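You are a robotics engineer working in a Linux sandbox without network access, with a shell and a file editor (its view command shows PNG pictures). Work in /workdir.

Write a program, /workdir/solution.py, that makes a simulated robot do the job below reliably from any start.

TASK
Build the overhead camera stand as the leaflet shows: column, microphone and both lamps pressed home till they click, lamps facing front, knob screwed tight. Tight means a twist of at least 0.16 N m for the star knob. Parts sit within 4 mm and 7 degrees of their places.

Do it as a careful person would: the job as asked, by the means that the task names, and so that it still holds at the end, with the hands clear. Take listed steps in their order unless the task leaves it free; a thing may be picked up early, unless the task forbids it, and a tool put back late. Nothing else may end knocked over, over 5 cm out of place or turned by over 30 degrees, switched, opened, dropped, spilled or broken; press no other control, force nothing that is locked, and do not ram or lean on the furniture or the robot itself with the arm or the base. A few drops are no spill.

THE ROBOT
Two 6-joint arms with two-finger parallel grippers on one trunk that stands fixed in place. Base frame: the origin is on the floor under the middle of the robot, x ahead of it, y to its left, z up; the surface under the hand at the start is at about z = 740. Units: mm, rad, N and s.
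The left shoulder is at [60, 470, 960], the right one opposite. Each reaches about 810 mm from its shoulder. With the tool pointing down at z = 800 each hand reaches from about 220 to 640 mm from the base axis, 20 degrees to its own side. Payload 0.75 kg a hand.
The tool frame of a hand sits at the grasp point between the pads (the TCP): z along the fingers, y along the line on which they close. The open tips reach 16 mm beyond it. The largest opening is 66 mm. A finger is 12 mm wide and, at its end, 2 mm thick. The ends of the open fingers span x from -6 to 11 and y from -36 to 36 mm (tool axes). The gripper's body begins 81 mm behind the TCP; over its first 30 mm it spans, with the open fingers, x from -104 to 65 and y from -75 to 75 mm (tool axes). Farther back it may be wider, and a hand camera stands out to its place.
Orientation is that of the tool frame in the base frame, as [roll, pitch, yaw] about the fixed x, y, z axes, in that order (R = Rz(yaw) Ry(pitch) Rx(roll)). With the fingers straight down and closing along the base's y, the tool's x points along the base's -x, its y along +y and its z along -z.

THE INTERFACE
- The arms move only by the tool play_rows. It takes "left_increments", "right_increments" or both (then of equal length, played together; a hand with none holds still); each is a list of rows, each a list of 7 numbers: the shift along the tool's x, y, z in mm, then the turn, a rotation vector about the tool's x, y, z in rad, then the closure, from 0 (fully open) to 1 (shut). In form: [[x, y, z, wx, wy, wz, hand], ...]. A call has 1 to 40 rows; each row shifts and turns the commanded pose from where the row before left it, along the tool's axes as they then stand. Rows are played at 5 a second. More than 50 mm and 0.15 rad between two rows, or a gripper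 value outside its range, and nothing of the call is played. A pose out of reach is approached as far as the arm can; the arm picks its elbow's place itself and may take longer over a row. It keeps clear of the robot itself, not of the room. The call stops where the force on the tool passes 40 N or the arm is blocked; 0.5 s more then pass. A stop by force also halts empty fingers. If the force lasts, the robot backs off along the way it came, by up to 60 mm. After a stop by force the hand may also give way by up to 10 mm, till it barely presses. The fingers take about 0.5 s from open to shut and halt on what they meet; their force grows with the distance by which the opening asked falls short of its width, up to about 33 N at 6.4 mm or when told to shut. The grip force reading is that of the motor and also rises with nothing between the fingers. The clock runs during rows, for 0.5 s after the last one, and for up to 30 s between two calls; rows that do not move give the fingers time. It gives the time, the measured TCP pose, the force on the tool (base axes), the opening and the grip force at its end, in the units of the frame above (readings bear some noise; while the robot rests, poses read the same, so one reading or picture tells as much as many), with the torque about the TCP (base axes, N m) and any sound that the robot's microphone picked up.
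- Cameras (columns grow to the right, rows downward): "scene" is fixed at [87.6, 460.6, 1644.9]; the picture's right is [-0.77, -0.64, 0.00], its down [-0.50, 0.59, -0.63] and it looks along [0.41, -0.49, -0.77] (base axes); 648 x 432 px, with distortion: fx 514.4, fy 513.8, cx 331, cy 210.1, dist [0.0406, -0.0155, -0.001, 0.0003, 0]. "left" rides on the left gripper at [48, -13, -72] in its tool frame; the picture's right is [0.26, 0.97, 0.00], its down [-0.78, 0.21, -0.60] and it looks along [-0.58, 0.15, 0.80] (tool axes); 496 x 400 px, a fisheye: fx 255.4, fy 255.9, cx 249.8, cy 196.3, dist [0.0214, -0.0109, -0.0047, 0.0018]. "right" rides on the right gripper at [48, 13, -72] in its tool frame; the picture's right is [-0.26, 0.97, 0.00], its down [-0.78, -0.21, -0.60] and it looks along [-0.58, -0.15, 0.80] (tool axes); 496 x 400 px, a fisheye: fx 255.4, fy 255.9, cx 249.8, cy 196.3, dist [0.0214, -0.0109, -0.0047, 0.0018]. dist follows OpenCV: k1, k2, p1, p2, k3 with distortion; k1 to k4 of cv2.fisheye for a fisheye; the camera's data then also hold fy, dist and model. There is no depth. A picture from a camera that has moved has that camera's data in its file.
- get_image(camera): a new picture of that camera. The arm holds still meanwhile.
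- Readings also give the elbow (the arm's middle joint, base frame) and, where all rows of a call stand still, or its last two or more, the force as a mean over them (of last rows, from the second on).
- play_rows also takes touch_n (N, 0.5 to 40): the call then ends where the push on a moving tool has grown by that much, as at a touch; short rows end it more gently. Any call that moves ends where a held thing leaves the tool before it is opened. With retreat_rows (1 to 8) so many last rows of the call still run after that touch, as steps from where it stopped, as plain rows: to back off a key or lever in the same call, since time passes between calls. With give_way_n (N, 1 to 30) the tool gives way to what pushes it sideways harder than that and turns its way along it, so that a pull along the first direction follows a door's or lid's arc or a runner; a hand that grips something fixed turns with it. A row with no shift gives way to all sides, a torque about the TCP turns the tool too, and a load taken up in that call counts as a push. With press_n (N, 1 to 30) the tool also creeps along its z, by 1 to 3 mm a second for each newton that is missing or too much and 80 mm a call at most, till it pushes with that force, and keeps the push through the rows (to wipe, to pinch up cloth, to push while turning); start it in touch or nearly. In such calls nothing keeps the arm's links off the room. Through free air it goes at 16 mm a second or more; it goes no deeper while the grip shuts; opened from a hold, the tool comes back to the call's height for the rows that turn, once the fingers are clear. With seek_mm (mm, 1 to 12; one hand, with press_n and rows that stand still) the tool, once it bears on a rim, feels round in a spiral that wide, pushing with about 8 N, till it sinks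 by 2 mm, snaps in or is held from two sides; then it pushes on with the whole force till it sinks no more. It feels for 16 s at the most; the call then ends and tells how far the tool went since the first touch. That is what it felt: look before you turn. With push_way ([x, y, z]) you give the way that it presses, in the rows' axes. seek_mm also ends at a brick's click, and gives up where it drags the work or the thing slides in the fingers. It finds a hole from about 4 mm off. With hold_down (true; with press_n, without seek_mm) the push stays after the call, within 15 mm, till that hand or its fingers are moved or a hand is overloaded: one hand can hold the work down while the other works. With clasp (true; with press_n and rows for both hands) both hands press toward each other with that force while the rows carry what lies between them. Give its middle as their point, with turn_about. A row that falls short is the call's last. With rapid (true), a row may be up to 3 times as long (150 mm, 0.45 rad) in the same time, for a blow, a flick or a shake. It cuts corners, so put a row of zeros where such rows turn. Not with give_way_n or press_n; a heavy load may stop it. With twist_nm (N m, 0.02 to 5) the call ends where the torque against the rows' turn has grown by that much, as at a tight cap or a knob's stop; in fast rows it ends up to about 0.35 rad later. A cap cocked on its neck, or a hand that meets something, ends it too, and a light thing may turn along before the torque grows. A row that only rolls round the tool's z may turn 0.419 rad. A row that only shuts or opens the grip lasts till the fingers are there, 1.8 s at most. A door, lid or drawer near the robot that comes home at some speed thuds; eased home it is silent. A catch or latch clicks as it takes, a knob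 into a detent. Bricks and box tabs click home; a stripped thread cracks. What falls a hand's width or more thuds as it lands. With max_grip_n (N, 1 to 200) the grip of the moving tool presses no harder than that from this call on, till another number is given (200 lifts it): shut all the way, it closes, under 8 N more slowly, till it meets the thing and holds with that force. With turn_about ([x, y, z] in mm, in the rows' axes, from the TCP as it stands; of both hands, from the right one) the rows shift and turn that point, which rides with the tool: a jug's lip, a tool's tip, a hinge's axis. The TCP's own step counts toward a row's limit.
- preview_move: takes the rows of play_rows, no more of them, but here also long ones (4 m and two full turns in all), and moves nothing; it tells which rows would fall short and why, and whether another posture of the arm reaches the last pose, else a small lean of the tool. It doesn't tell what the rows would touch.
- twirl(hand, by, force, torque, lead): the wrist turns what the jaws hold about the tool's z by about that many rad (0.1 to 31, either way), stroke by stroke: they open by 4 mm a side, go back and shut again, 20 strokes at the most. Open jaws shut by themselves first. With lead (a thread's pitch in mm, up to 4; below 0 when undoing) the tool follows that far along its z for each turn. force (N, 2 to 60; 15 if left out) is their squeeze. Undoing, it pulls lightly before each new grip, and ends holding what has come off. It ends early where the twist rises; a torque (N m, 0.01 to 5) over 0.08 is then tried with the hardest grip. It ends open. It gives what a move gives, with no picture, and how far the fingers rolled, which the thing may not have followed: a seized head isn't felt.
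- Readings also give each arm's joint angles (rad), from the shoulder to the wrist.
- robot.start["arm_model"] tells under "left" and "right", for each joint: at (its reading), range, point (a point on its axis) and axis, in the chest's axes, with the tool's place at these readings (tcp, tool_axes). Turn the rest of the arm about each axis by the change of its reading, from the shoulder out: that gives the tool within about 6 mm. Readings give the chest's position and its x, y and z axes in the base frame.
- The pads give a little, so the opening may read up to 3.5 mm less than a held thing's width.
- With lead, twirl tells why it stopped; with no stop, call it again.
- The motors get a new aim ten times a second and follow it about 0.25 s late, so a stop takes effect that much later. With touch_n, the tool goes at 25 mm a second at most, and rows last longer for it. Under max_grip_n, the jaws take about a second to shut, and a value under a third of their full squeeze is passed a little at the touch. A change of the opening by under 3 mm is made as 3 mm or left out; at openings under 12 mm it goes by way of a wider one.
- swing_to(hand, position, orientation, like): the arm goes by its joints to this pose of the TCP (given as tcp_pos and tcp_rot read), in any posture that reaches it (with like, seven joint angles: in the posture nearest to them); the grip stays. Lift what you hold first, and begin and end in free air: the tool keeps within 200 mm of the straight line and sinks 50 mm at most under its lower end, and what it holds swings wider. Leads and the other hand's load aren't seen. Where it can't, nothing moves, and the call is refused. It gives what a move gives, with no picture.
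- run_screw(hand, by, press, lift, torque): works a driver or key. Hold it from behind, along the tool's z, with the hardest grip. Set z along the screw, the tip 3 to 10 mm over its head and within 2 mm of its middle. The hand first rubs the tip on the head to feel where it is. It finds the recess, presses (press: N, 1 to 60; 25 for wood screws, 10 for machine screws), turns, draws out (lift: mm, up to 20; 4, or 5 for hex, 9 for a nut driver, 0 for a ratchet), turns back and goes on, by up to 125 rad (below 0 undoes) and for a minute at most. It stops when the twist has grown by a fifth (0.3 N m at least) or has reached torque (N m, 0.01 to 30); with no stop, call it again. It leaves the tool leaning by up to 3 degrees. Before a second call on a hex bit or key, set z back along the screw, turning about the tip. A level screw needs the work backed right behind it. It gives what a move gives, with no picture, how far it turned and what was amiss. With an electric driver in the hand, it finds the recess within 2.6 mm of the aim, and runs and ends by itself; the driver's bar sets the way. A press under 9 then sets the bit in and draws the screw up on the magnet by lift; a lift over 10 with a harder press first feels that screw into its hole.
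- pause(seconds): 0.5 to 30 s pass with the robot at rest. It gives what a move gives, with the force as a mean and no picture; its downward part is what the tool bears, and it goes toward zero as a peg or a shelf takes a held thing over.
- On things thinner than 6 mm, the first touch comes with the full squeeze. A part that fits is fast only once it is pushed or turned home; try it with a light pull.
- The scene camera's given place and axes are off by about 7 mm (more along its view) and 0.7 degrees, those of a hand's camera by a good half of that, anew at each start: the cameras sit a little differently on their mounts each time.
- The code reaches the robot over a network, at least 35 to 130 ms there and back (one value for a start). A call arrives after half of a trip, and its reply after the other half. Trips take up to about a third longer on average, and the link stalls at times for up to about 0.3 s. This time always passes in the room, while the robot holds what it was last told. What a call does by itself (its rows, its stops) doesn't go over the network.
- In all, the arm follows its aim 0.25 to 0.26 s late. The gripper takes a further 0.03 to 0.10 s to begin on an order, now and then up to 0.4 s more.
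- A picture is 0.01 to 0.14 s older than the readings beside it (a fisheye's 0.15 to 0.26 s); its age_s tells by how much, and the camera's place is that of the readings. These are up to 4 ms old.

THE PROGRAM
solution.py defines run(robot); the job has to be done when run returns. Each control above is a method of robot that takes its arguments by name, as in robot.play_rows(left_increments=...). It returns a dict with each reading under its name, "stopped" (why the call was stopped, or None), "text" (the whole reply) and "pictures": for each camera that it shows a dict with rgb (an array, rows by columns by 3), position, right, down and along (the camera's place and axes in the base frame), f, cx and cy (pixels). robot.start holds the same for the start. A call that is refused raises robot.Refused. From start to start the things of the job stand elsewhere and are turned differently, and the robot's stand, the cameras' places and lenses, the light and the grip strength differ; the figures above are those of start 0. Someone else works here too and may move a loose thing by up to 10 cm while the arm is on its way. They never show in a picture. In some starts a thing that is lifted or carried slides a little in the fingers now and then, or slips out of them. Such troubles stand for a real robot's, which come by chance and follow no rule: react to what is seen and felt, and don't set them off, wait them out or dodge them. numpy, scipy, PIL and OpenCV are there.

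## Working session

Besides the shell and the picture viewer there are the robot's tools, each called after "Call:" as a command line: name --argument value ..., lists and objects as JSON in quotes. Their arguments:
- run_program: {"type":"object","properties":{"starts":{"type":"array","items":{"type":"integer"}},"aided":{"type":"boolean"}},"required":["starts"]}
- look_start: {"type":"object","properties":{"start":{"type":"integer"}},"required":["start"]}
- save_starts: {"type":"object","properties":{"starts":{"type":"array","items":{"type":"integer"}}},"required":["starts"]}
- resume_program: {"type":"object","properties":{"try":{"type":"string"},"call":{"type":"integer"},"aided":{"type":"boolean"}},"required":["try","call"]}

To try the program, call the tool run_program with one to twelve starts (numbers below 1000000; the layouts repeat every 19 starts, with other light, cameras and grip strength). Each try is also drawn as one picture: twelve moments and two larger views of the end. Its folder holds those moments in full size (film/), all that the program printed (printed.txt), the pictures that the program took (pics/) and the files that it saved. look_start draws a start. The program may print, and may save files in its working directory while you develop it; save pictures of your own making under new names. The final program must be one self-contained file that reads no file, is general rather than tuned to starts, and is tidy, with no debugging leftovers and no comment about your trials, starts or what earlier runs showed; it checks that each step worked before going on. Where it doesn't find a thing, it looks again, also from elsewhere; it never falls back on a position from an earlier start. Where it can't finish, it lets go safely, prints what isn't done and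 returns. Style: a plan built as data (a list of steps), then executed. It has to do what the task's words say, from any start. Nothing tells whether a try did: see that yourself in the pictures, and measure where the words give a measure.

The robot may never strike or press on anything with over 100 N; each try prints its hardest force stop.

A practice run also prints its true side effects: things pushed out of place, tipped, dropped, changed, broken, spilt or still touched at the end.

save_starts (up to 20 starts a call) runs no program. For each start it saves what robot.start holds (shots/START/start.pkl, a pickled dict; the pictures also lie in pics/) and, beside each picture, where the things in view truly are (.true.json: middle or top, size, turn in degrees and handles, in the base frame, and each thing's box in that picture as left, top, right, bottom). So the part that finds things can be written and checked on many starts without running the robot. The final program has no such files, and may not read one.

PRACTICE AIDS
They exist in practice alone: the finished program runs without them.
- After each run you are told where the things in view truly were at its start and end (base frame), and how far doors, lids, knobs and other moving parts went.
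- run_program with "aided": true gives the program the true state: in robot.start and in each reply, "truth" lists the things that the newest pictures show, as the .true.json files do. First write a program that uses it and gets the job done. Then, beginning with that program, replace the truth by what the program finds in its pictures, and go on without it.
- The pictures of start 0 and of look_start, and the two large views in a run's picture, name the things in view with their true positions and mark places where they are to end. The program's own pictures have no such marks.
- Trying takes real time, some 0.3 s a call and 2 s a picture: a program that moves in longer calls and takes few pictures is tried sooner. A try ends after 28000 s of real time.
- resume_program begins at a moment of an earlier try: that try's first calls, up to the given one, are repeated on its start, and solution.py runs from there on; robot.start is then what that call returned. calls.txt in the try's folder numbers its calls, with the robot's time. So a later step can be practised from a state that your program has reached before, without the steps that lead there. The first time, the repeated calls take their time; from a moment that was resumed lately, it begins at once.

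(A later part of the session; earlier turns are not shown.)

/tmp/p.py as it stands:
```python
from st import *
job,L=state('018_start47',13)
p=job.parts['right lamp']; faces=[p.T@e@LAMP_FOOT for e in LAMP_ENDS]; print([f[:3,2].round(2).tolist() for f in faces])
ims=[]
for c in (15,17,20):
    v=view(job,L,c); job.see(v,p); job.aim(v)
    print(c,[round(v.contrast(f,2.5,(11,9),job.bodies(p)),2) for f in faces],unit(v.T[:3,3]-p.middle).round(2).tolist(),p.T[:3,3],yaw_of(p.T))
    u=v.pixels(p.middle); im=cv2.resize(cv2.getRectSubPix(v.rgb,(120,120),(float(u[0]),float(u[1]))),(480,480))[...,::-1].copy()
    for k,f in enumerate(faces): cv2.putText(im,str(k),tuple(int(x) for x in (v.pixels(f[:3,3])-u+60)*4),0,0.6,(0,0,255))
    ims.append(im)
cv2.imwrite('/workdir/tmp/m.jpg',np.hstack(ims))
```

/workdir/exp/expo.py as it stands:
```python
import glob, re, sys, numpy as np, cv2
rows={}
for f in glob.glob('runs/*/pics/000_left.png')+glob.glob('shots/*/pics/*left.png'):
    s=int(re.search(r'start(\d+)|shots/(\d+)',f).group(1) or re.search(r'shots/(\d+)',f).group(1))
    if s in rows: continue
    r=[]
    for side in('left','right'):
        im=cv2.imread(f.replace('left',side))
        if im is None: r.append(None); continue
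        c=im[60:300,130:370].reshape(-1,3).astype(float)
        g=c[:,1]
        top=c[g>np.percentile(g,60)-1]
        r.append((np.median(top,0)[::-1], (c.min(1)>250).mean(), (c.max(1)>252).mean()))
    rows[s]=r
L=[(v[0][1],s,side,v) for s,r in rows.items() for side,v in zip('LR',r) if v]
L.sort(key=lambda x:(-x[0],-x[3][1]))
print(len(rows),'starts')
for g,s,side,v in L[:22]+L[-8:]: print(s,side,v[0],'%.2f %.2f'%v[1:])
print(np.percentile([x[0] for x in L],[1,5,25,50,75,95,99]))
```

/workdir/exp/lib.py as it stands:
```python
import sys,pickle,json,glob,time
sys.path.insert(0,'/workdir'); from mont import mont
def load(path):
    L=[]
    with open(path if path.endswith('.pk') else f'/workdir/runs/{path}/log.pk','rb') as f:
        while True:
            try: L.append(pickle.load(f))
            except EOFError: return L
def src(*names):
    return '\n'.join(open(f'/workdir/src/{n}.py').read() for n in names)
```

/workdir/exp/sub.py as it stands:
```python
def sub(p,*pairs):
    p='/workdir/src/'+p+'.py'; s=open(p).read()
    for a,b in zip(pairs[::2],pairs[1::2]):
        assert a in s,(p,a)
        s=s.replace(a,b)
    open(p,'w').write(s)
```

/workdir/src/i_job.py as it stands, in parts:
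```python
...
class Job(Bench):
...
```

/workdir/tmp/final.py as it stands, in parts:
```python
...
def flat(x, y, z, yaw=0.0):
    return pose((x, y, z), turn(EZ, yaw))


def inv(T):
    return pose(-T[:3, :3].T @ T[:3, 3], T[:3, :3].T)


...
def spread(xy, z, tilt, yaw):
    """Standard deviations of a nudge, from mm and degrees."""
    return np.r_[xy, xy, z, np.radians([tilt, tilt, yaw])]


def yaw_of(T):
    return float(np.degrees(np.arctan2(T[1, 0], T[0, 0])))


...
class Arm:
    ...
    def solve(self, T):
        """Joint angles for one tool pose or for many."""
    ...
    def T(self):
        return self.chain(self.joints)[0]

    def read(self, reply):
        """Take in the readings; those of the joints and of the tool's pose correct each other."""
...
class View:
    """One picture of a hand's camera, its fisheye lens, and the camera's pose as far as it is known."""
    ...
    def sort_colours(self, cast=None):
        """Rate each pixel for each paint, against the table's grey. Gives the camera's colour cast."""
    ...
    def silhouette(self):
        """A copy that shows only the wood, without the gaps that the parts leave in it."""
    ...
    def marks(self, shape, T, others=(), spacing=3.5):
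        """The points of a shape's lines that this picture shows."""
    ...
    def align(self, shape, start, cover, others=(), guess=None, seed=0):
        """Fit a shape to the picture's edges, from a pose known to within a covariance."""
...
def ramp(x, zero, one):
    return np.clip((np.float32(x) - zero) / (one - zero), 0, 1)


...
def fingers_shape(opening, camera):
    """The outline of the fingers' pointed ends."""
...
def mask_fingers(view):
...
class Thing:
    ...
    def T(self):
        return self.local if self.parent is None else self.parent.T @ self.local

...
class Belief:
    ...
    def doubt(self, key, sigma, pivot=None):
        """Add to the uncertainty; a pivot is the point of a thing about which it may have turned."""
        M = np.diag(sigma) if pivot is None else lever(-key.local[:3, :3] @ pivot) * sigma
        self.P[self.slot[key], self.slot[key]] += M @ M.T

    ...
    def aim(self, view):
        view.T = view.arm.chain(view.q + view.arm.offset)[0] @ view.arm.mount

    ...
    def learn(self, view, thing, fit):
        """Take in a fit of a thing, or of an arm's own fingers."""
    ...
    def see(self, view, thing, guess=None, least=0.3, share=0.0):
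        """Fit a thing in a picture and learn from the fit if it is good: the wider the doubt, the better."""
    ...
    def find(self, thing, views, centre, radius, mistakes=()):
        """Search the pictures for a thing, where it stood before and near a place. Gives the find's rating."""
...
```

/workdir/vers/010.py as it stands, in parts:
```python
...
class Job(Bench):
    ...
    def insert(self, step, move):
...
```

Call:
resume_program --try "032_start113" --call 298 --aided true

```text
start 113: the program ran to its end; ended at 640 s after 3 calls; force stops 0; side effects: none; picture: runs/034_start113/film.png
truly, at the start (base frame, mm): camera stand base middle [524.0, 15.0, 766.0], turned -94.0 degrees; battery pack middle [394.0, -402.0, 751.0], turned -178.0 degrees; short spacer middle [625.0, 398.0, 751.0], turned 123.0 degrees; lamp bar middle [470.0, 280.0, 779.0], turned -90.0 degrees; long spacer middle [550.0, 280.0, 778.0], turned -90.0 degrees; camera boom middle [471.0, -140.0, 781.0], turned -90.0 degrees; counterweight middle [521.0, -308.0, 770.0], turned 122.0 degrees; small camera middle [390.0, -280.0, 766.0], turned -90.0 degrees; square column middle [550.0, 350.0, 824.0], turned -90.0 degrees; little lamp middle [390.0, 325.0, 776.0], turned -90.0 degrees; little lamp middle [390.0, 235.0, 776.0], turned -90.0 degrees; star knob middle [460.0, -220.0, 771.0], turned -90.0 degrees; microphone middle [470.0, -295.0, 781.0], turned -90.0 degrees; column parts board middle [465.0, 280.0, 753.0], turned -90.0 degrees; boom parts board middle [465.0, -220.0, 753.0], turned -90.0 degrees
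truly, at the end (base frame, mm): camera stand base middle [335.0, 39.0, 766.0], turned -91.0 degrees; battery pack middle [289.0, -8.0, 795.0], turned 89.0 degrees; short spacer middle [356.0, 38.0, 803.0], turned -1.0 degrees; lamp bar middle [356.0, 39.0, 827.0], turned -91.0 degrees; long spacer middle [355.0, 39.0, 860.0], turned 179.0 degrees; camera boom middle [323.0, 39.0, 897.0], turned -91.0 degrees; counterweight middle [521.0, -308.0, 770.0], turned 122.0 degrees; small camera middle [390.0, -280.0, 766.0], turned -90.0 degrees; square column middle [355.0, 38.0, 838.0], turned 179.0 degrees; little lamp middle [357.0, 117.0, 844.0], turned -92.0 degrees; little lamp middle [354.0, -39.0, 844.0], turned -91.0 degrees; star knob middle [460.0, -220.0, 771.0], turned -90.0 degrees; microphone middle [470.0, -295.0, 781.0], turned -90.0 degrees; column parts board middle [465.0, 280.0, 753.0], turned -90.0 degrees; boom parts board middle [465.0, -220.0, 753.0], turned -90.0 degrees
clock: 639.8
left_tcp_pos: [323.2, 495.6, 1030.4]
left_tcp_rot: [-3.117, -0.028, 3.102]
left_wrist_force: [1.7, -0.2, -0.5]
left_ft_torque: [0.04, -0.01, 0.0]
left_grip_width: 65.8
left_grip_force: 0.0
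left_joint angles: [-0.112, -0.286, 0.0, 1.972, 0.019, 1.489, -0.154]
left_elbow: [33.0, 467.0, 1265.1]
right_tcp_pos: [358.4, 31.8, 956.9]
right_tcp_rot: [-3.113, 0.353, -1.513]
right_wrist_force: [0.7, 0.0, 1.4]
right_ft_torque: [-0.1, 0.05, 0.02]
right_grip_width: 0.0
right_grip_force: 25.2
right_joint angles: [0.97, 0.634, 0.0, 1.012, 0.204, 1.203, -0.7]
right_elbow: [188.0, -284.1, 1167.0]
right joints allow a turn about the tool's z of: [3.665, -2.269]
chest position: [0.1, 0.1, 960.0]
chest axes: [[1.0, 0.0, 0.0], [0.0, 1.0, 0.0], [0.0, 0.0, 1.0]]
stopped in row 32 (right hand): the held thing left the tool; the commanded pose is now the measured one
right {'name': 'camera boom', 'centre': [323.0, 39.0, 897.0], 'size': [70.0, 218.0, 30.0], 'yaw': -91.0, 'tilt': 46, 'foot_top_z': [806.0, 988.0]}
left {'name': 'camera boom', 'centre': [323.0, 39.0, 897.0], 'size': [70.0, 218.0, 30.0], 'yaw': -91.0, 'tilt': 46, 'foot_top_z': [806.0, 988.0]}
scene {'name': 'camera boom', 'centre': [323.0, 39.0, 897.0], 'size': [70.0, 218.0, 30.0], 'yaw': -91.0, 'tilt': 46, 'foot_top_z': [806.0, 988.0]}
```

Call:
save_starts --starts '[1020,1021,1022,1023,1024,1025,1026,1027,1028,1029,1030,1031,1032,1033,1034,1035,1036,1037,1038,1039]'

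```text
shots/1020: start.pkl, pics/000_scene.true.json, pics/000_right.true.json, pics/000_left.true.json
shots/1021: start.pkl, pics/000_scene.true.json, pics/000_right.true.json, pics/000_left.true.json
shots/1022: start.pkl, pics/000_scene.true.json, pics/000_right.true.json, pics/000_left.true.json
shots/1023: start.pkl, pics/000_scene.true.json, pics/000_right.true.json, pics/000_left.true.json
shots/1024: start.pkl, pics/000_scene.true.json, pics/000_right.true.json, pics/000_left.true.json
shots/1025: start.pkl, pics/000_scene.true.json, pics/000_right.true.json, pics/000_left.true.json
shots/1026: start.pkl, pics/000_scene.true.json, pics/000_right.true.json, pics/000_left.true.json
shots/1027: start.pkl, pics/000_scene.true.json, pics/000_right.true.json, pics/000_left.true.json
shots/1028: start.pkl, pics/000_scene.true.json, pics/000_right.true.json, pics/000_left.true.json
shots/1029: start.pkl, pics/000_scene.true.json, pics/000_right.true.json, pics/000_left.true.json
shots/1030: start.pkl, pics/000_scene.true.json, pics/000_right.true.json, pics/000_left.true.json
shots/1031: start.pkl, pics/000_scene.true.json, pics/000_right.true.json, pics/000_left.true.json
shots/1032: start.pkl, pics/000_scene.true.json, pics/000_right.true.json, pics/000_left.true.json
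shots/1033: start.pkl, pics/000_scene.true.json, pics/000_right.true.json, pics/000_left.true.json
shots/1034: start.pkl, pics/000_scene.true.json, pics/000_right.true.json, pics/000_left.true.json
shots/1035: start.pkl, pics/000_scene.true.json, pics/000_right.true.json, pics/000_left.true.json
shots/1036: start.pkl, pics/000_scene.true.json, pics/000_right.true.json, pics/000_left.true.json
shots/1037: start.pkl, pics/000_scene.true.json, pics/000_right.true.json, pics/000_left.true.json
shots/1038: start.pkl, pics/000_scene.true.json, pics/000_right.true.json, pics/000_left.true.json
shots/1039: start.pkl, pics/000_scene.true.json, pics/000_right.true.json, pics/000_left.true.json
```

Call:
save_starts --starts '[1040,1041,1042,1043,1044,1045,1046,1047,1048,1049,1050,1051,1052,1053,1054,1055,1056,1057,1058,1059]'

```text
shots/1040: start.pkl, pics/000_scene.true.json, pics/000_right.true.json, pics/000_left.true.json
shots/1041: start.pkl, pics/000_scene.true.json, pics/000_right.true.json, pics/000_left.true.json
shots/1042: start.pkl, pics/000_scene.true.json, pics/000_right.true.json, pics/000_left.true.json
shots/1043: start.pkl, pics/000_scene.true.json, pics/000_right.true.json, pics/000_left.true.json
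shots/1044: start.pkl, pics/000_scene.true.json, pics/000_right.true.json, pics/000_left.true.json
shots/1045: start.pkl, pics/000_scene.true.json, pics/000_right.true.json, pics/000_left.true.json
shots/1046: start.pkl, pics/000_scene.true.json, pics/000_right.true.json, pics/000_left.true.json
shots/1047: start.pkl, pics/000_scene.true.json, pics/000_right.true.json, pics/000_left.true.json
shots/1048: start.pkl, pics/000_scene.true.json, pics/000_right.true.json, pics/000_left.true.json
shots/1049: start.pkl, pics/000_scene.true.json, pics/000_right.true.json, pics/000_left.true.json
shots/1050: start.pkl, pics/000_scene.true.json, pics/000_right.true.json, pics/000_left.true.json
shots/1051: start.pkl, pics/000_scene.true.json, pics/000_right.true.json, pics/000_left.true.json
shots/1052: start.pkl, pics/000_scene.true.json, pics/000_right.true.json, pics/000_left.true.json
shots/1053: start.pkl, pics/000_scene.true.json, pics/000_right.true.json, pics/000_left.true.json
shots/1054: start.pkl, pics/000_scene.true.json, pics/000_right.true.json, pics/000_left.true.json
shots/1055: start.pkl, pics/000_scene.true.json, pics/000_right.true.json, pics/000_left.true.json
shots/1056: start.pkl, pics/000_scene.true.json, pics/000_right.true.json, pics/000_left.true.json
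shots/1057: start.pkl, pics/000_scene.true.json, pics/000_right.true.json, pics/000_left.true.json
shots/1058: start.pkl, pics/000_scene.true.json, pics/000_right.true.json, pics/000_left.true.json
shots/1059: start.pkl, pics/000_scene.true.json, pics/000_right.true.json, pics/000_left.true.json
```

Call:
save_starts --starts '[1060,1061,1062,1063,1064,1065,1066,1067,1068,1069,1070,1071,1072,1073,1074,1075,1076,1077,1078,1079]'

```text
shots/1060: start.pkl, pics/000_scene.true.json, pics/000_right.true.json, pics/000_left.true.json
shots/1061: start.pkl, pics/000_scene.true.json, pics/000_right.true.json, pics/000_left.true.json
shots/1062: start.pkl, pics/000_scene.true.json, pics/000_right.true.json, pics/000_left.true.json
shots/1063: start.pkl, pics/000_scene.true.json, pics/000_right.true.json, pics/000_left.true.json
shots/1064: start.pkl, pics/000_scene.true.json, pics/000_right.true.json, pics/000_left.true.json
shots/1065: start.pkl, pics/000_scene.true.json, pics/000_right.true.json, pics/000_left.true.json
shots/1066: start.pkl, pics/000_scene.true.json, pics/000_right.true.json, pics/000_left.true.json
shots/1067: start.pkl, pics/000_scene.true.json, pics/000_right.true.json, pics/000_left.true.json
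shots/1068: start.pkl, pics/000_scene.true.json, pics/000_right.true.json, pics/000_left.true.json
shots/1069: start.pkl, pics/000_scene.true.json, pics/000_right.true.json, pics/000_left.true.json
shots/1070: start.pkl, pics/000_scene.true.json, pics/000_right.true.json, pics/000_left.true.json
shots/1071: start.pkl, pics/000_scene.true.json, pics/000_right.true.json, pics/000_left.true.json
shots/1072: start.pkl, pics/000_scene.true.json, pics/000_right.true.json, pics/000_left.true.json
shots/1073: start.pkl, pics/000_scene.true.json, pics/000_right.true.json, pics/000_left.true.json
shots/1074: start.pkl, pics/000_scene.true.json, pics/000_right.true.json, pics/000_left.true.json
shots/1075: start.pkl, pics/000_scene.true.json, pics/000_right.true.json, pics/000_left.true.json
shots/1076: start.pkl, pics/000_scene.true.json, pics/000_right.true.json, pics/000_left.true.json
shots/1077: start.pkl, pics/000_scene.true.json, pics/000_right.true.json, pics/000_left.true.json
shots/1078: start.pkl, pics/000_scene.true.json, pics/000_right.true.json, pics/000_left.true.json
shots/1079: start.pkl, pics/000_scene.true.json, pics/000_right.true.json, pics/000_left.true.json
```

Call:
save_starts --starts '[1080,1081,1082,1083,1084,1085,1086,1087,1088,1089,1090,1091,1092,1093,1094,1095,1096,1097,1098,1099]'

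```text
shots/1080: start.pkl, pics/000_scene.true.json, pics/000_right.true.json, pics/000_left.true.json
shots/1081: start.pkl, pics/000_scene.true.json, pics/000_right.true.json, pics/000_left.true.json
shots/1082: start.pkl, pics/000_scene.true.json, pics/000_right.true.json, pics/000_left.true.json
shots/1083: start.pkl, pics/000_scene.true.json, pics/000_right.true.json, pics/000_left.true.json
shots/1084: start.pkl, pics/000_scene.true.json, pics/000_right.true.json, pics/000_left.true.json
shots/1085: start.pkl, pics/000_scene.true.json, pics/000_right.true.json, pics/000_left.true.json
shots/1086: start.pkl, pics/000_scene.true.json, pics/000_right.true.json, pics/000_left.true.json
shots/1087: start.pkl, pics/000_scene.true.json, pics/000_right.true.json, pics/000_left.true.json
shots/1088: start.pkl, pics/000_scene.true.json, pics/000_right.true.json, pics/000_left.true.json
shots/1089: start.pkl, pics/000_scene.true.json, pics/000_right.true.json, pics/000_left.true.json
shots/1090: start.pkl, pics/000_scene.true.json, pics/000_right.true.json, pics/000_left.true.json
shots/1091: start.pkl, pics/000_scene.true.json, pics/000_right.true.json, pics/000_left.true.json
shots/1092: start.pkl, pics/000_scene.true.json, pics/000_right.true.json, pics/000_left.true.json
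shots/1093: start.pkl, pics/000_scene.true.json, pics/000_right.true.json, pics/000_left.true.json
shots/1094: start.pkl, pics/000_scene.true.json, pics/000_right.true.json, pics/000_left.true.json
shots/1095: start.pkl, pics/000_scene.true.json, pics/000_right.true.json, pics/000_left.true.json
shots/1096: start.pkl, pics/000_scene.true.json, pics/000_right.true.json, pics/000_left.true.json
shots/1097: start.pkl, pics/000_scene.true.json, pics/000_right.true.json, pics/000_left.true.json
shots/1098: start.pkl, pics/000_scene.true.json, pics/000_right.true.json, pics/000_left.true.json
shots/1099: start.pkl, pics/000_scene.true.json, pics/000_right.true.json, pics/000_left.true.json
```

```bash
cd /workdir; cp vers/final_031.py solution.py; python3 exp/expo.py
```

```text
207 starts
111 L [255. 255. 255.] 0.62 0.76
1095 R [255. 254. 246.] 0.18 0.35
111 R [254. 253. 249.] 0.18 0.28
1002 R [253. 244. 229.] 0.09 0.24
1029 R [255. 243. 218.] 0.12 0.30
1018 R [252. 240. 231.] 0.13 0.20
1079 R [252. 240. 227.] 0.11 0.21
1045 R [222. 240. 239.] 0.03 0.12
70 R [253. 238. 223.] 0.09 0.22
18 R [254. 238. 213.] 0.09 0.27
1066 R [254. 236. 214.] 0.09 0.24
52 R [253. 234. 219.] 0.09 0.22
33 R [227. 233. 235.] 0.00 0.02
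113 R [247. 232. 214.] 0.12 0.17
1016 R [250. 232. 221.] 0.03 0.16
1019 R [242. 231. 221.] 0.11 0.13
20 R [251. 230. 213.] 0.08 0.19
1000 R [251. 230. 204.] 0.07 0.18
1071 R [236. 230. 221.] 0.07 0.08
1050 R [235. 229. 214.] 0.06 0.10
1056 R [248. 229. 201.] 0.06 0.17
112 L [223. 228. 221.] 0.00 0.08
114 L [153. 151. 148.] 0.00 0.00
96 L [147. 149. 148.] 0.00 0.00
89 L [147. 147. 142.] 0.00 0.00
1000 L [147. 145. 138.] 0.00 0.00
1094 L [145. 143. 136.] 0.00 0.00
107 L [135. 142. 145.] 0.00 0.00
69 L [142. 141. 139.] 0.00 0.00
50 L [135. 135. 132.] 0.00 0.00
[145.26 159.65 179.   192.   205.   228.35 242.61]
```

```bash
cd /workdir
cat build.sh dev.sh; sed -n 1,60p src/c_arm.py; sed -n 1,195p src/x_dev.py | head -120
```

```text
#!/bin/bash
# build.sh OUT parts...
out=$1; shift; cd /workdir; for p in "$@"; do cat src/$p.py; done > $out; python3 -m py_compile $out && wc -l $out
#!/bin/bash
cd /workdir; ./build.sh solution.py a_geom b_shape c_arm d_view e_parts f_world g_plan h_job i_job x_dev "$@"; mkdir -p vers; cp solution.py vers/$(printf %03d $((10#$(ls runs | tail -1 | cut -c1-3)+1))).py
# ---------------------------------------------------------------- arms
UPPER_ARM, FOREARM, WRIST_TO_TCP = np.array([59.55, 0, 300]), 300.0, 199.8
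ELBOW_SET = np.arctan2(UPPER_ARM[0], UPPER_ARM[2])
JOINT_LOW = np.array([-2.9, -1.7, ELBOW_SET + 0.42, -2.9, 0.22, -2.95])
JOINT_HIGH = np.array([2.9, 1.14, 2.75, 2.9, 2.08, 2.95])
JOINT_STIFFNESS = np.array([150.0, 220.0, 220.0, 80.0, 150.0, 80.0])
WIDEST = 66.0


class Trouble(Exception):
    """Something has not gone as it was meant to."""


def facing(heading, lean=0.0):
    """Tool axes with the fingers down, leant by some degrees toward a heading."""
    return turn(EZ, heading) @ turn(EY, -lean) @ np.diag([-1.0, 1.0, -1.0])


class Arm:
    """One arm. Its joints are read with constant errors, which the pictures bring to light."""

    def __init__(self, robot, side):
        self.robot, self.side = robot, side
        model = robot.start['arm_model'][side]
        self.shoulder = np.array(robot.start['chest position']) + model['point'][1]
        self.outward = np.sign(self.shoulder[1])
        self.offset, self.heard = np.zeros(6), ''
        self.read(robot.start)
        self.bracket = inv(self.chain(self.q)[0]) @ View(robot.start['pictures'][side]).T
        self.mount = self.bracket.copy()
        self.trim = np.zeros(6)
        self.lose_aim()
        self.opening, self.load, self.cast = WIDEST, None, None

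    def chain(self, q):
        """The tool's pose, its Jacobian, and the places of elbow and wrist."""
        waist = rot(EZ * q[0])
        fore = waist @ rot(EY * (q[1] + q[2]))
        rolled = fore @ rot(EZ * q[3])
        R = rolled @ rot(EY * q[4]) @ rot(EZ * q[5])
        elbow = self.shoulder + waist @ rot(EY * q[1]) @ UPPER_ARM
        wrist = elbow + FOREARM * fore[:, 2]
        p = wrist + WRIST_TO_TCP * R[:, 2]
        axes = np.array([EZ, waist[:, 1], waist[:, 1], fore[:, 2], rolled[:, 1], R[:, 2]])
        levers = p - np.array([self.shoulder, self.shoulder, elbow, wrist, wrist, wrist])
        return pose(p, R), np.vstack([np.cross(axes, levers).T, axes.T]), elbow, wrist

    def solve(self, T):
        """Joint angles for one tool pose or for many."""
        R = T[..., :3, :3]
        x, y, z = np.moveaxis(T[..., :3, 3] - WRIST_TO_TCP * R[..., 2] - self.shoulder, -1, 0)
        upper, far = norm(UPPER_ARM), np.sqrt(x * x + y * y + z * z)
        bend = np.arccos(np.clip((far ** 2 - upper ** 2 - FOREARM ** 2) / (2 * upper * FOREARM), -1, 1))
        rise = np.arctan2(np.hypot(x, y), z) - np.arctan2(FOREARM * np.sin(bend), upper + FOREARM * np.cos(bend))
        waist, pitch = np.arctan2(y, x), rise + bend
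        c, s, cp, sp = np.cos(waist), np.sin(waist), np.cos(pitch), np.sin(pitch)
        back = np.stack([c * cp, s * cp, -sp, -s, c, 0 * c, c * sp, s * sp, cp], -1)
        M = back.reshape(R.shape) @ R
        return np.stack([waist, rise - ELBOW_SET, bend + ELBOW_SET, np.arctan2(M[..., 1, 2], M[..., 0, 2]),
                         np.arccos(np.clip(M[..., 2, 2], -1, 1)), np.arctan2(M[..., 2, 1], -M[..., 2, 0])], -1)


# ---------------------------------------------------------------- development only
import pickle, time, traceback, os, sys
np.set_printoptions(precision=1, suppress=True, linewidth=200)
ROBOT, JOB, DRAW = None, None, True


class Logged:
    def __init__(self, robot):
        self.robot, self.start, self.Refused, self.n, self.last = robot, robot.start, robot.Refused, 0, robot.start
        self.f = open('log.pk', 'wb')
        pickle.dump(('start', None, robot.start), self.f)

    def __getattr__(self, name):
        if name.startswith('__'):

        def call(**k):
            o = getattr(self.robot, name)(**k)
            self.n += 1
            self.last = dict(self.last, **o)
            pickle.dump((name, k, o), self.f)
            self.f.flush()
            extra = [l[:230] for l in o['text'].split('\n') if not l.startswith(('clock', 'left', 'right_', 'right j', 'chest', 'taken', 'truth', 'stops so'))]
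            if extra:
                note('   <', name, *extra)
            return o
        return call


def note(*a):
    head = f"[{ROBOT.n} {ROBOT.last.get('clock', 0):.0f}s]" if ROBOT else ''
    with open('notes.txt', 'a') as f:
        print(head, *[np.round(b, 2) if isinstance(b, (float, np.floating)) else b for b in a], file=f)


def six(T):
    return f'{T[:3, 3]} t{tilt_of(T):.1f} y{yaw_of(T):.1f}'


def overlay(v, bodies, zoom=1.5):
    im = (255 * (v.rgb[..., ::-1] / 255.) ** .7).astype(np.uint8)
    im = cv2.resize(im, None, fx=zoom, fy=zoom, interpolation=cv2.INTER_CUBIC)
    for i, (s, T) in enumerate(bodies):
        for u in v.marks(s, T, v.in_line(s, T, bodies[:i] + bodies[i + 1:]), 6).uv:
            cv2.circle(im, tuple(np.rint((u + .5) * zoom * 4 - 2).astype(int)), 2, (0, 255, 0), -1, cv2.LINE_AA, 2)
    return cv2.rotate(im, cv2.ROTATE_180)


def hook(cls, name, before=None, after=None):
    old = getattr(cls, name)

    def new(self, *a, **k):
        if before:
            before(self, *a, **k)
        r = old(self, *a, **k)
        if after:
            after(self, r, *a, **k)
        return r
    setattr(cls, name, new)


def dump_state(job, start):
    def ref(x):
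        if isinstance(x, Arm): return ('@arm', x.side)
        if isinstance(x, Thing): return ('@thing', x.name)
        if type(x) is list: return [ref(y) for y in x]
        return x
    skip = ('robot', 'shape', 'slot', 'things', 'arms', 'parts', 'boards', 'base')
    plain = lambda o: {k: ref(v) for k, v in vars(o).items() if k not in skip}
    start = {k: v for k, v in start.items() if k not in ('text', 'truth')}
    start['text'] = ''
    start['pictures'] = {k: dict(v, rgb=np.zeros((8, 8, 3), np.uint8)) for k, v in start['pictures'].items()}
    return dict(start=start, job=plain(job), arms=[plain(a) for a in job.arms], things=[plain(t) for t in job.things])


def load_state(robot):
    import base64, zlib
    st = pickle.loads(zlib.decompress(base64.b64decode(STATE)))
    job = Job(SimpleNamespace(start=st['start']))
    def deref(x):
        if type(x) is tuple and x and isinstance(x[0], str) and x[0] == '@arm': return next(a for a in job.arms if a.side == x[1])
        if type(x) is tuple and x and isinstance(x[0], str) and x[0] == '@thing': return next(t for t in job.things if t.name == x[1])
        if type(x) is list: return [deref(y) for y in x]
        return x
    for o, d in [(job, st['job']), *zip(job.arms, st['arms']), *zip(job.things, st['things'])]:
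        vars(o).update({k: deref(v) for k, v in d.items()})
    for o in [job, *job.arms]:
        o.robot = robot
    robot.first = st['start']
    return job


TRUE = {'base': 'camera stand base', 'battery': 'battery pack', 'boom': 'camera boom', 'camera': 'small camera', 'column': 'square column', 'lamp': 'little lamp', 'knob': 'star knob'}
CUR = [None]


def truth_of(t):
    return min([x for x in ROBOT.last.get('truth') or [] if x['name'] == TRUE.get(t.kind, t.kind)], key=lambda x: norm(x['centre'] - t.middle), default=None)


def after_look(job, v, arm, *w):
    out = [f'stand {v.stand:.2f}' + ' BELIED' * bool(v.belied)] if v.stand else ['BELIED'] if v.belied else []
    for t in dict.fromkeys([*w, *[arm.load] * bool(arm.load)]):
        f = v.fits.get(t)
        s = f'{t.name} ' + (f'{f.edges:.2f}*{f.agree:.2f} s{f.surprise:.0f}' if f else 'NONE')
        if t.name == CUR[0] and t.name in SEATS:
            c = job.parts[SEATS[t.name].carrier]
            rel = inv(SEATS[t.name].on(c)) @ t.T
            if norm(rel[:2, 3]) < 25:
                s += f' miss{rel[:3, 3]} t{tilt_of(rel):.1f} y{wrap(yaw_of(rel), 360 / (HABITS[t.kind][0] or 360)):.1f}'
                a, b = truth_of(t), truth_of(c)
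                if a and b:
                    s += f" ERR{(t.middle - c.middle - np.array(a['centre']) + b['centre']) @ c.T[:3, :3]} tt{a['tilt']}/{b['tilt']}"
            if t is arm.load:
                s += f' h{carry(t.local, t.pivot)}'
        out.append(s)
    note('look', arm.side[0], '; '.join(out))
    if DRAW:
```

```bash
cd /workdir; sed -n 120,195p src/x_dev.py; cat exp/sub.py; cat exp/replay.py | head -60; ls exp; nproc
```

```text
    if DRAW:
        cv2.imwrite(f'v{ROBOT.n:04d}.jpg', overlay(v, job.bodies()), [1, 88])


def show_move(job, m, part, *a, **k):
    P, S = m.lying @ m.hold.tool, getattr(m, 'seat', m.lying) @ m.hold.tool
    note('took', part.name, m.arm.side, f'cost {m.cost:.1f} w{m.hold.width} c{m.hold.centre} open{m.opening} lean {180 - tilt_of(P):.0f}/{180 - tilt_of(S):.0f} read w{m.arm.width}', six(m.lying))


def after_follow(arm, r, path, free=True, **k):
    if not free or not r:
        T, f = arm.chain(path[-1])[0], sys._getframe(2)
        while f.f_code.co_name in ('glide', 'new'):
            f = f.f_back
        if f.f_code.co_name != 'shift' or not r:
            fit = FIT[0] if FIT[0] and FIT[0].part is arm.load else None
            note('  ', f.f_code.co_name, 'short', gap(T, arm.T)[:3], 'F', np.array(ROBOT.last.get(arm.side + '_mean force', ROBOT.last[arm.side + '_wrist_force'])), *(['miss', fit.miss] if fit else []))


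def after_roll(arm, r, *a, **k):
    if k:
        knob = truth_of(JOB.parts['knob'])
        note('   roll', r, k['twist_nm'], f'q6 {arm.q[5]:.2f} w{arm.width}', arm.T[:3, 3], 'Tz', ROBOT.last[arm.side + '_ft_torque'][2], knob and (knob['centre'][2], knob['yaw']))


def before_attempt(job, action, *a):
    global JOB
    JOB = job
    name = action.__name__
    note('==', name, *[getattr(p, 'name', '') for p in a if isinstance(p, Thing)], f'cpu {time.process_time():.0f}')
    if name.startswith('do_'):
        CUR[0] = a[0].name
        job.step = name[3:], a[0].name
        pickle.dump(dump_state(job, ROBOT.first), open(f'state{ROBOT.n:04d}.pk', 'wb'))


def loud(job, action, *a):
    before_attempt(job, action, *a)
    try:
        action(*a)
    except Exception as trouble:
        note('TROUBLE', trouble, '' if isinstance(trouble, Trouble) else traceback.format_exc())
        print('Trouble:', CUR[0], str(trouble)[:60])
        return False
    return True


FIT = [None]
Job.attempt = loud
hook(Bench, 'look', after=after_look)
hook(Bench, 'take', after=show_move)
hook(Arm, 'follow', after=after_follow)
hook(Arm, 'roll', after=after_roll)
hook(Fitting, 'run', before=lambda f, t: FIT.__setitem__(0, f))
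hook(Belief, 'choose', after=lambda j, r, t, *a, **k: note('  choose', t.name, float(r), (six(t.T) if t.root is not j.base or t is j.base else f'at{SEATS[t.name].miss(t.parent, t)} t{tilt_of(t.local):.1f} y{yaw_of(t.local):.1f}') if r else ''))
hook(Bench, 'search', before=lambda j, p, *a: note('SEARCH', p.name))
hook(Bench, 'survey', after=lambda j, r: note('offsets', *[a.offset * 1000 for a in j.arms], *[gap(a.mount, a.bracket)[:3] for a in j.arms], 'leaflet', j.leaflet))
hook(Job, 'do_site', after=lambda j, r, b: note('base at', six(j.base.T), j.stand_cost(j.base.T[None])))
plain_run = run


def run(robot):
    global ROBOT
    ROBOT = Logged(robot)
    ROBOT.first = robot.start
    try:
        if 'STATE' in globals():
            job = load_state(ROBOT)
            print('undone', job.execute((PLAN + REPAIR)[PLAN.index(job.step):][:STEPS]))
            job.clear_off()
        else:
            plain_run(ROBOT)
        note('END')
    except Exception as e:
        note(traceback.format_exc())
        print('CRASH', CUR[0], repr(e)[:150])
def sub(p,*pairs):
    p='/workdir/src/'+p+'.py'; s=open(p).read()
    for a,b in zip(pairs[::2],pairs[1::2]):
        assert a in s,(p,a)
        s=s.replace(a,b)
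    open(p,'w').write(s)
"""replay(run, n): run the program version of that run against its log up to call n; gives (module namespace, job)."""
import sys, os, gc; sys.path.insert(0,'/workdir/exp')
from lib import *
class Stop(BaseException): pass
class Fake:
    class Refused(Exception): pass
    def __init__(s,L,n): s.L,s.n,s.i,s.start=L,n,0,L[0][2]
    def __getattr__(s,name):
        if name.startswith('__'): raise AttributeError(name)
        def call(**k):
            if s.i>=s.n: raise Stop()
            s.i+=1
            assert s.L[s.i][0]==name,(s.i,name,s.L[s.i][0])
            return s.L[s.i][2]
        return call
def replay(run,n,L=None,ver=None,setup=None):
    L=L or load(run)
    code=open(f'/workdir/vers/{ver or run[:3]}.py').read().split('# ---------------------------------------------------------------- development only')[0]
    ns={'__name__':'sol'}; exec(compile(code,'sol','exec'),ns)
    jobs=[]; old=ns['Job'].__init__
    def init(self,*a): old(self,*a); jobs.append(self)
    ns['Job'].__init__=init
    r=Fake(L,n)
    if setup: setup(ns,r)
    try: ns['run'](r)
    except Stop: pass
    return ns,jobs[0],L
ba.pkl
ba.py
base.py
bench_find.py
bench_lamp.py
cal.py
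cam0.py
cams.pkl
col.pkl
crop.py
cw.py
d1.py
dbg2.py
dbg3.py
dump.py
edge.py
endcheck.py
errs.py
expo.py
fake.py
fake_lamp.py
fakedev.py
fing0.py
fing1.py
flips.py
fr.py
fr2.py
fr3.py
held_eval.py
held_make.py
held_one.py
kin.py
kin0.py
knobfit.py
knobfit2.py
knobs.py
lib.py
mdl.py
mkstate.py
moved.py
offs.py
pops.py
q1.py
q2.py
refit.py
replay.py
rf1.py
rf2.py
seats.py
show.py
sides.py
smoke.py
smoke2.py
st.py
stiff.py
sub.py
summ.py
t1.py
t10.py
t11.py
t12.py
t13.py
t14.py
t15.py
t16.py
t17.py
t18.py
t19.py
t2.py
t20.py
t21.py
t3.py
t4.py
t5.py
t6.py
t7.py
t8.py
t9.py
t_14.py
t_2.py
t_boom.py
t_z.py
top.py
tr.py
tr2.py
tw.py
2
```

```bash
cd /workdir; cat > exp/picrun.py <<'EOF'
"""Helpers to work on the pictures of an unaided try (no log)."""
import json, glob, pickle, sys, os, numpy as np, cv2
from types import SimpleNamespace
def build():
    src = ''.join(open(f'/workdir/src/{p}.py').read() for p in 'a_geom b_shape c_arm d_view e_parts f_world g_plan h_job i_job'.split())
    import types
    m = types.ModuleType('sol'); exec(compile(src, 'sol', 'exec'), m.__dict__); return m
def pic(f):
    d = json.load(open(f[:-4] + '.json')); d['rgb'] = cv2.imread(f)[..., ::-1].copy(); return d
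def job_for(S, run):
    st = pickle.load(open('/workdir/shots/0/start.pkl', 'rb'))
    return S.Job(SimpleNamespace(start=st))
def view(S, job, f, opening=66.0):
    side = 'left' if 'left' in os.path.basename(f) else 'right'
    arm = job.arms[side == 'right']
    v = S.View(pic(f)); v.arm, v.opening = arm, opening
    v.q = arm.solve(v.T @ S.inv(arm.bracket)); arm.q = v.q
    job.aim(v)
    return v
def snap(S, job, f):
    v = view(S, job, f); S.mask_fingers(v); v.arm.cast = v.sort_colours(v.arm.cast); job.doubt(v.arm, np.full(6, 0.0012)); return v
EOF
cat > /tmp/t.py <<'EOF'
import sys; sys.path.insert(0,'/workdir/exp')
from picrun import *
S=build(); job=job_for(S,None); P='/workdir/runs/032_start111/pics/'
rows=[]
for n in ('020_left','025_left','007_right'):
    v=snap(S,job,P+n+'.png'); print(v.arm.cast)
    g=lambda a: cv2.cvtColor(a,cv2.COLOR_GRAY2BGR)
    rows.append(np.hstack([(255*(v.rgb[...,::-1]/255.)**3).astype(np.uint8)]+[g(v.paints[k]*v.free) for k in('wood','metal','dark','odd')]))
cv2.imwrite('/workdir/tmp/a.png',cv2.resize(np.vstack(rows),None,fx=.7,fy=.7,interpolation=cv2.INTER_AREA))
EOF
python3 /tmp/t.py
```

```text
[ 1.5258789e-05  0.0000000e+00 -1.5687943e-04]
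[ 1.5258789e-05  0.0000000e+00 -1.5687943e-04]
[-0.03513265  0.          0.00196648]
```

View /workdir/tmp/a.png

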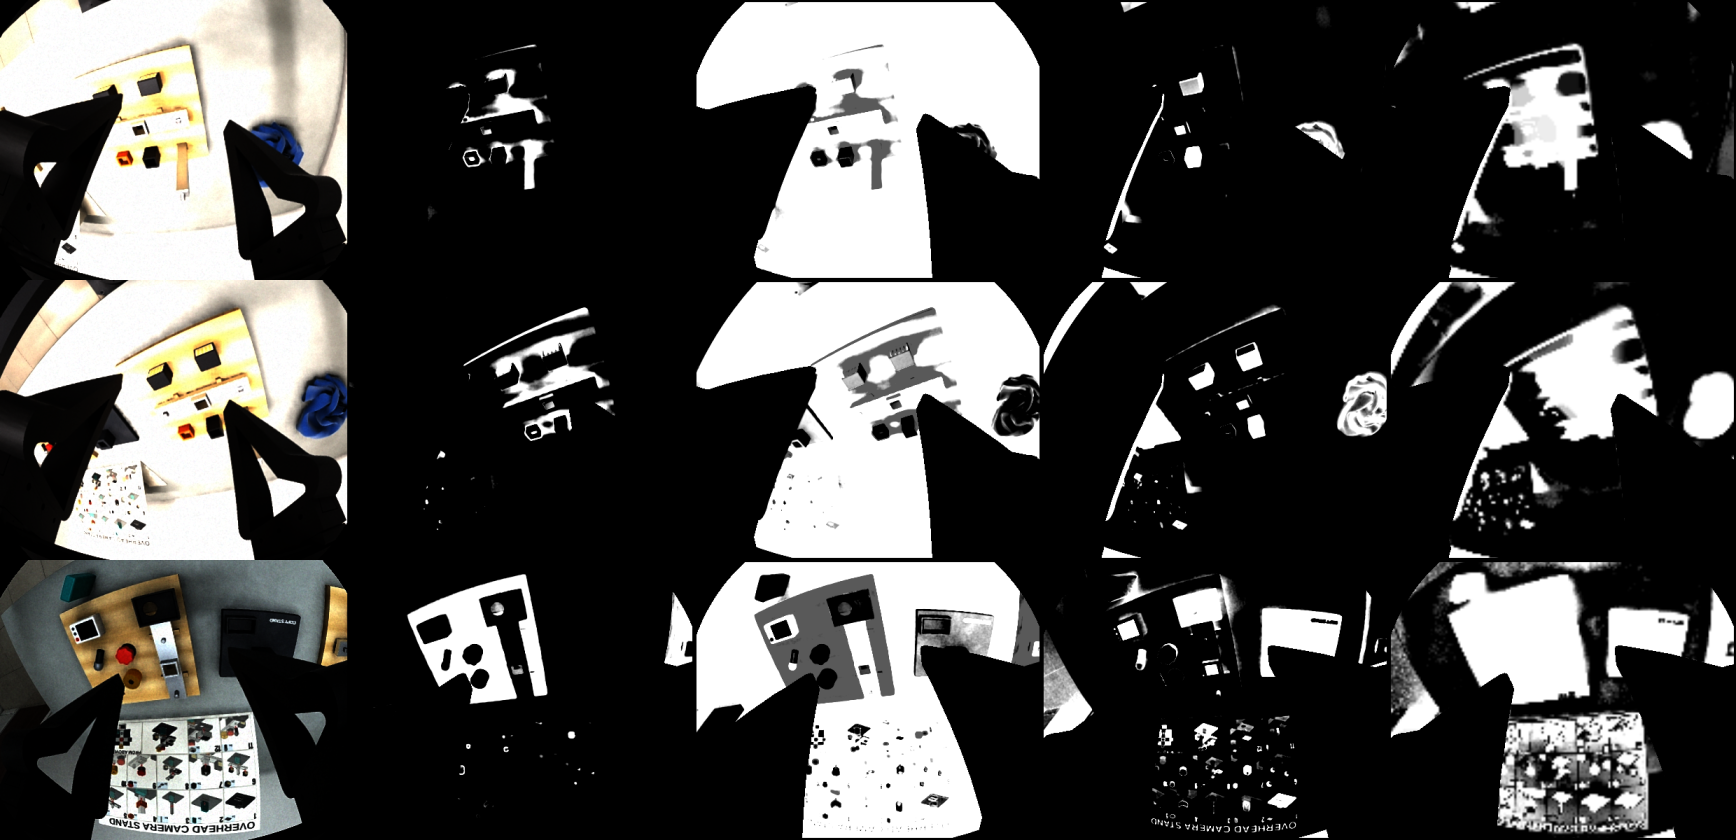

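```bash
cd /workdir; cp -r src tmp/src_031; cat > /tmp/e.py <<'EOF'
from sub import sub
sub('d_view', """        warm = ramp(0.5 * a - 0.85 * b, 0.10, 0.17)
""", """        clipped = ramp(self.smooth[..., :2].min(2), 238, 250) * ramp(self.smooth[..., 2], 253, 249)
        warm = ramp((0.5 * a - 0.85 * b) * (1 + 6 * clipped), 0.10, 0.17)
""")
EOF
cd exp; PYTHONPATH=$PYTHONPATH:. python3 /tmp/e.py; cd ..; cat > /tmp/t.py <<'EOF'
import sys; sys.path.insert(0,'/workdir/exp')
from picrun import *
np.set_printoptions(precision=2,suppress=True)
S=build(); P='/workdir/runs/032_start111/pics/'
rows=[]
for n,(x,y) in zip(('020_left','023_left','025_left','028_left','030_left'),((450, 270), (420, 380), (440, 160), (560, 300), (330, 280))):
    job=job_for(S,None); arm=job.arms[0]; board=job.boards['left']
    v=view(S,job,P+'019_left.png')
    shape,cover=S.fingers_shape(66,arm.mount),job.cover(v,arm)
    fit=max((v.align(shape,arm.T,cover,seed=s) for s in range(5)),key=lambda f:f.edges); job.learn(v,arm,fit)
    v=snap(S,job,P+n+'.png')
    r=job.find(board,[v.silhouette()],np.array([x,y]),200); print(n,'fingers %.2f'%fit.edges,'find',r)
    if r:
        board.local = board.local @ S.flat(0, 0, 0, 90 * round((-90 - S.yaw_of(board.T)) / 90))
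        job.doubt(arm, np.full(6, 0.006)); job.doubt(board, S.spread(3, 0, 0, 1))
        f=job.see(v,board); print('   ',f.good,'edges %.2f share %.2f agree %.2f'%(f.edges,f.share,f.agree),board.T[:3,3],S.yaw_of(board.T))
    g=lambda a: cv2.cvtColor(a,cv2.COLOR_GRAY2BGR)
    im=(255*(v.rgb[...,::-1]/255.)**3).astype(np.uint8)
    if r:
        for u in v.marks(board.shape,board.T).uv: cv2.circle(im,tuple(np.rint(u).astype(int)),1,(0,200,0),-1)
    rows.append(np.vstack([im,g(v.paints['wood']*v.free)]))
cv2.imwrite('/workdir/tmp/a.png',cv2.resize(np.hstack(rows),None,fx=.7,fy=.7,interpolation=cv2.INTER_AREA))
EOF
python3 /tmp/t.py
```

```text
020_left fingers 0.95 find 0.0
023_left fingers 0.95 find 0.0
025_left fingers 0.95 find 0.0
028_left fingers 0.95 find 0.0
030_left fingers 0.95 find 0.0
```

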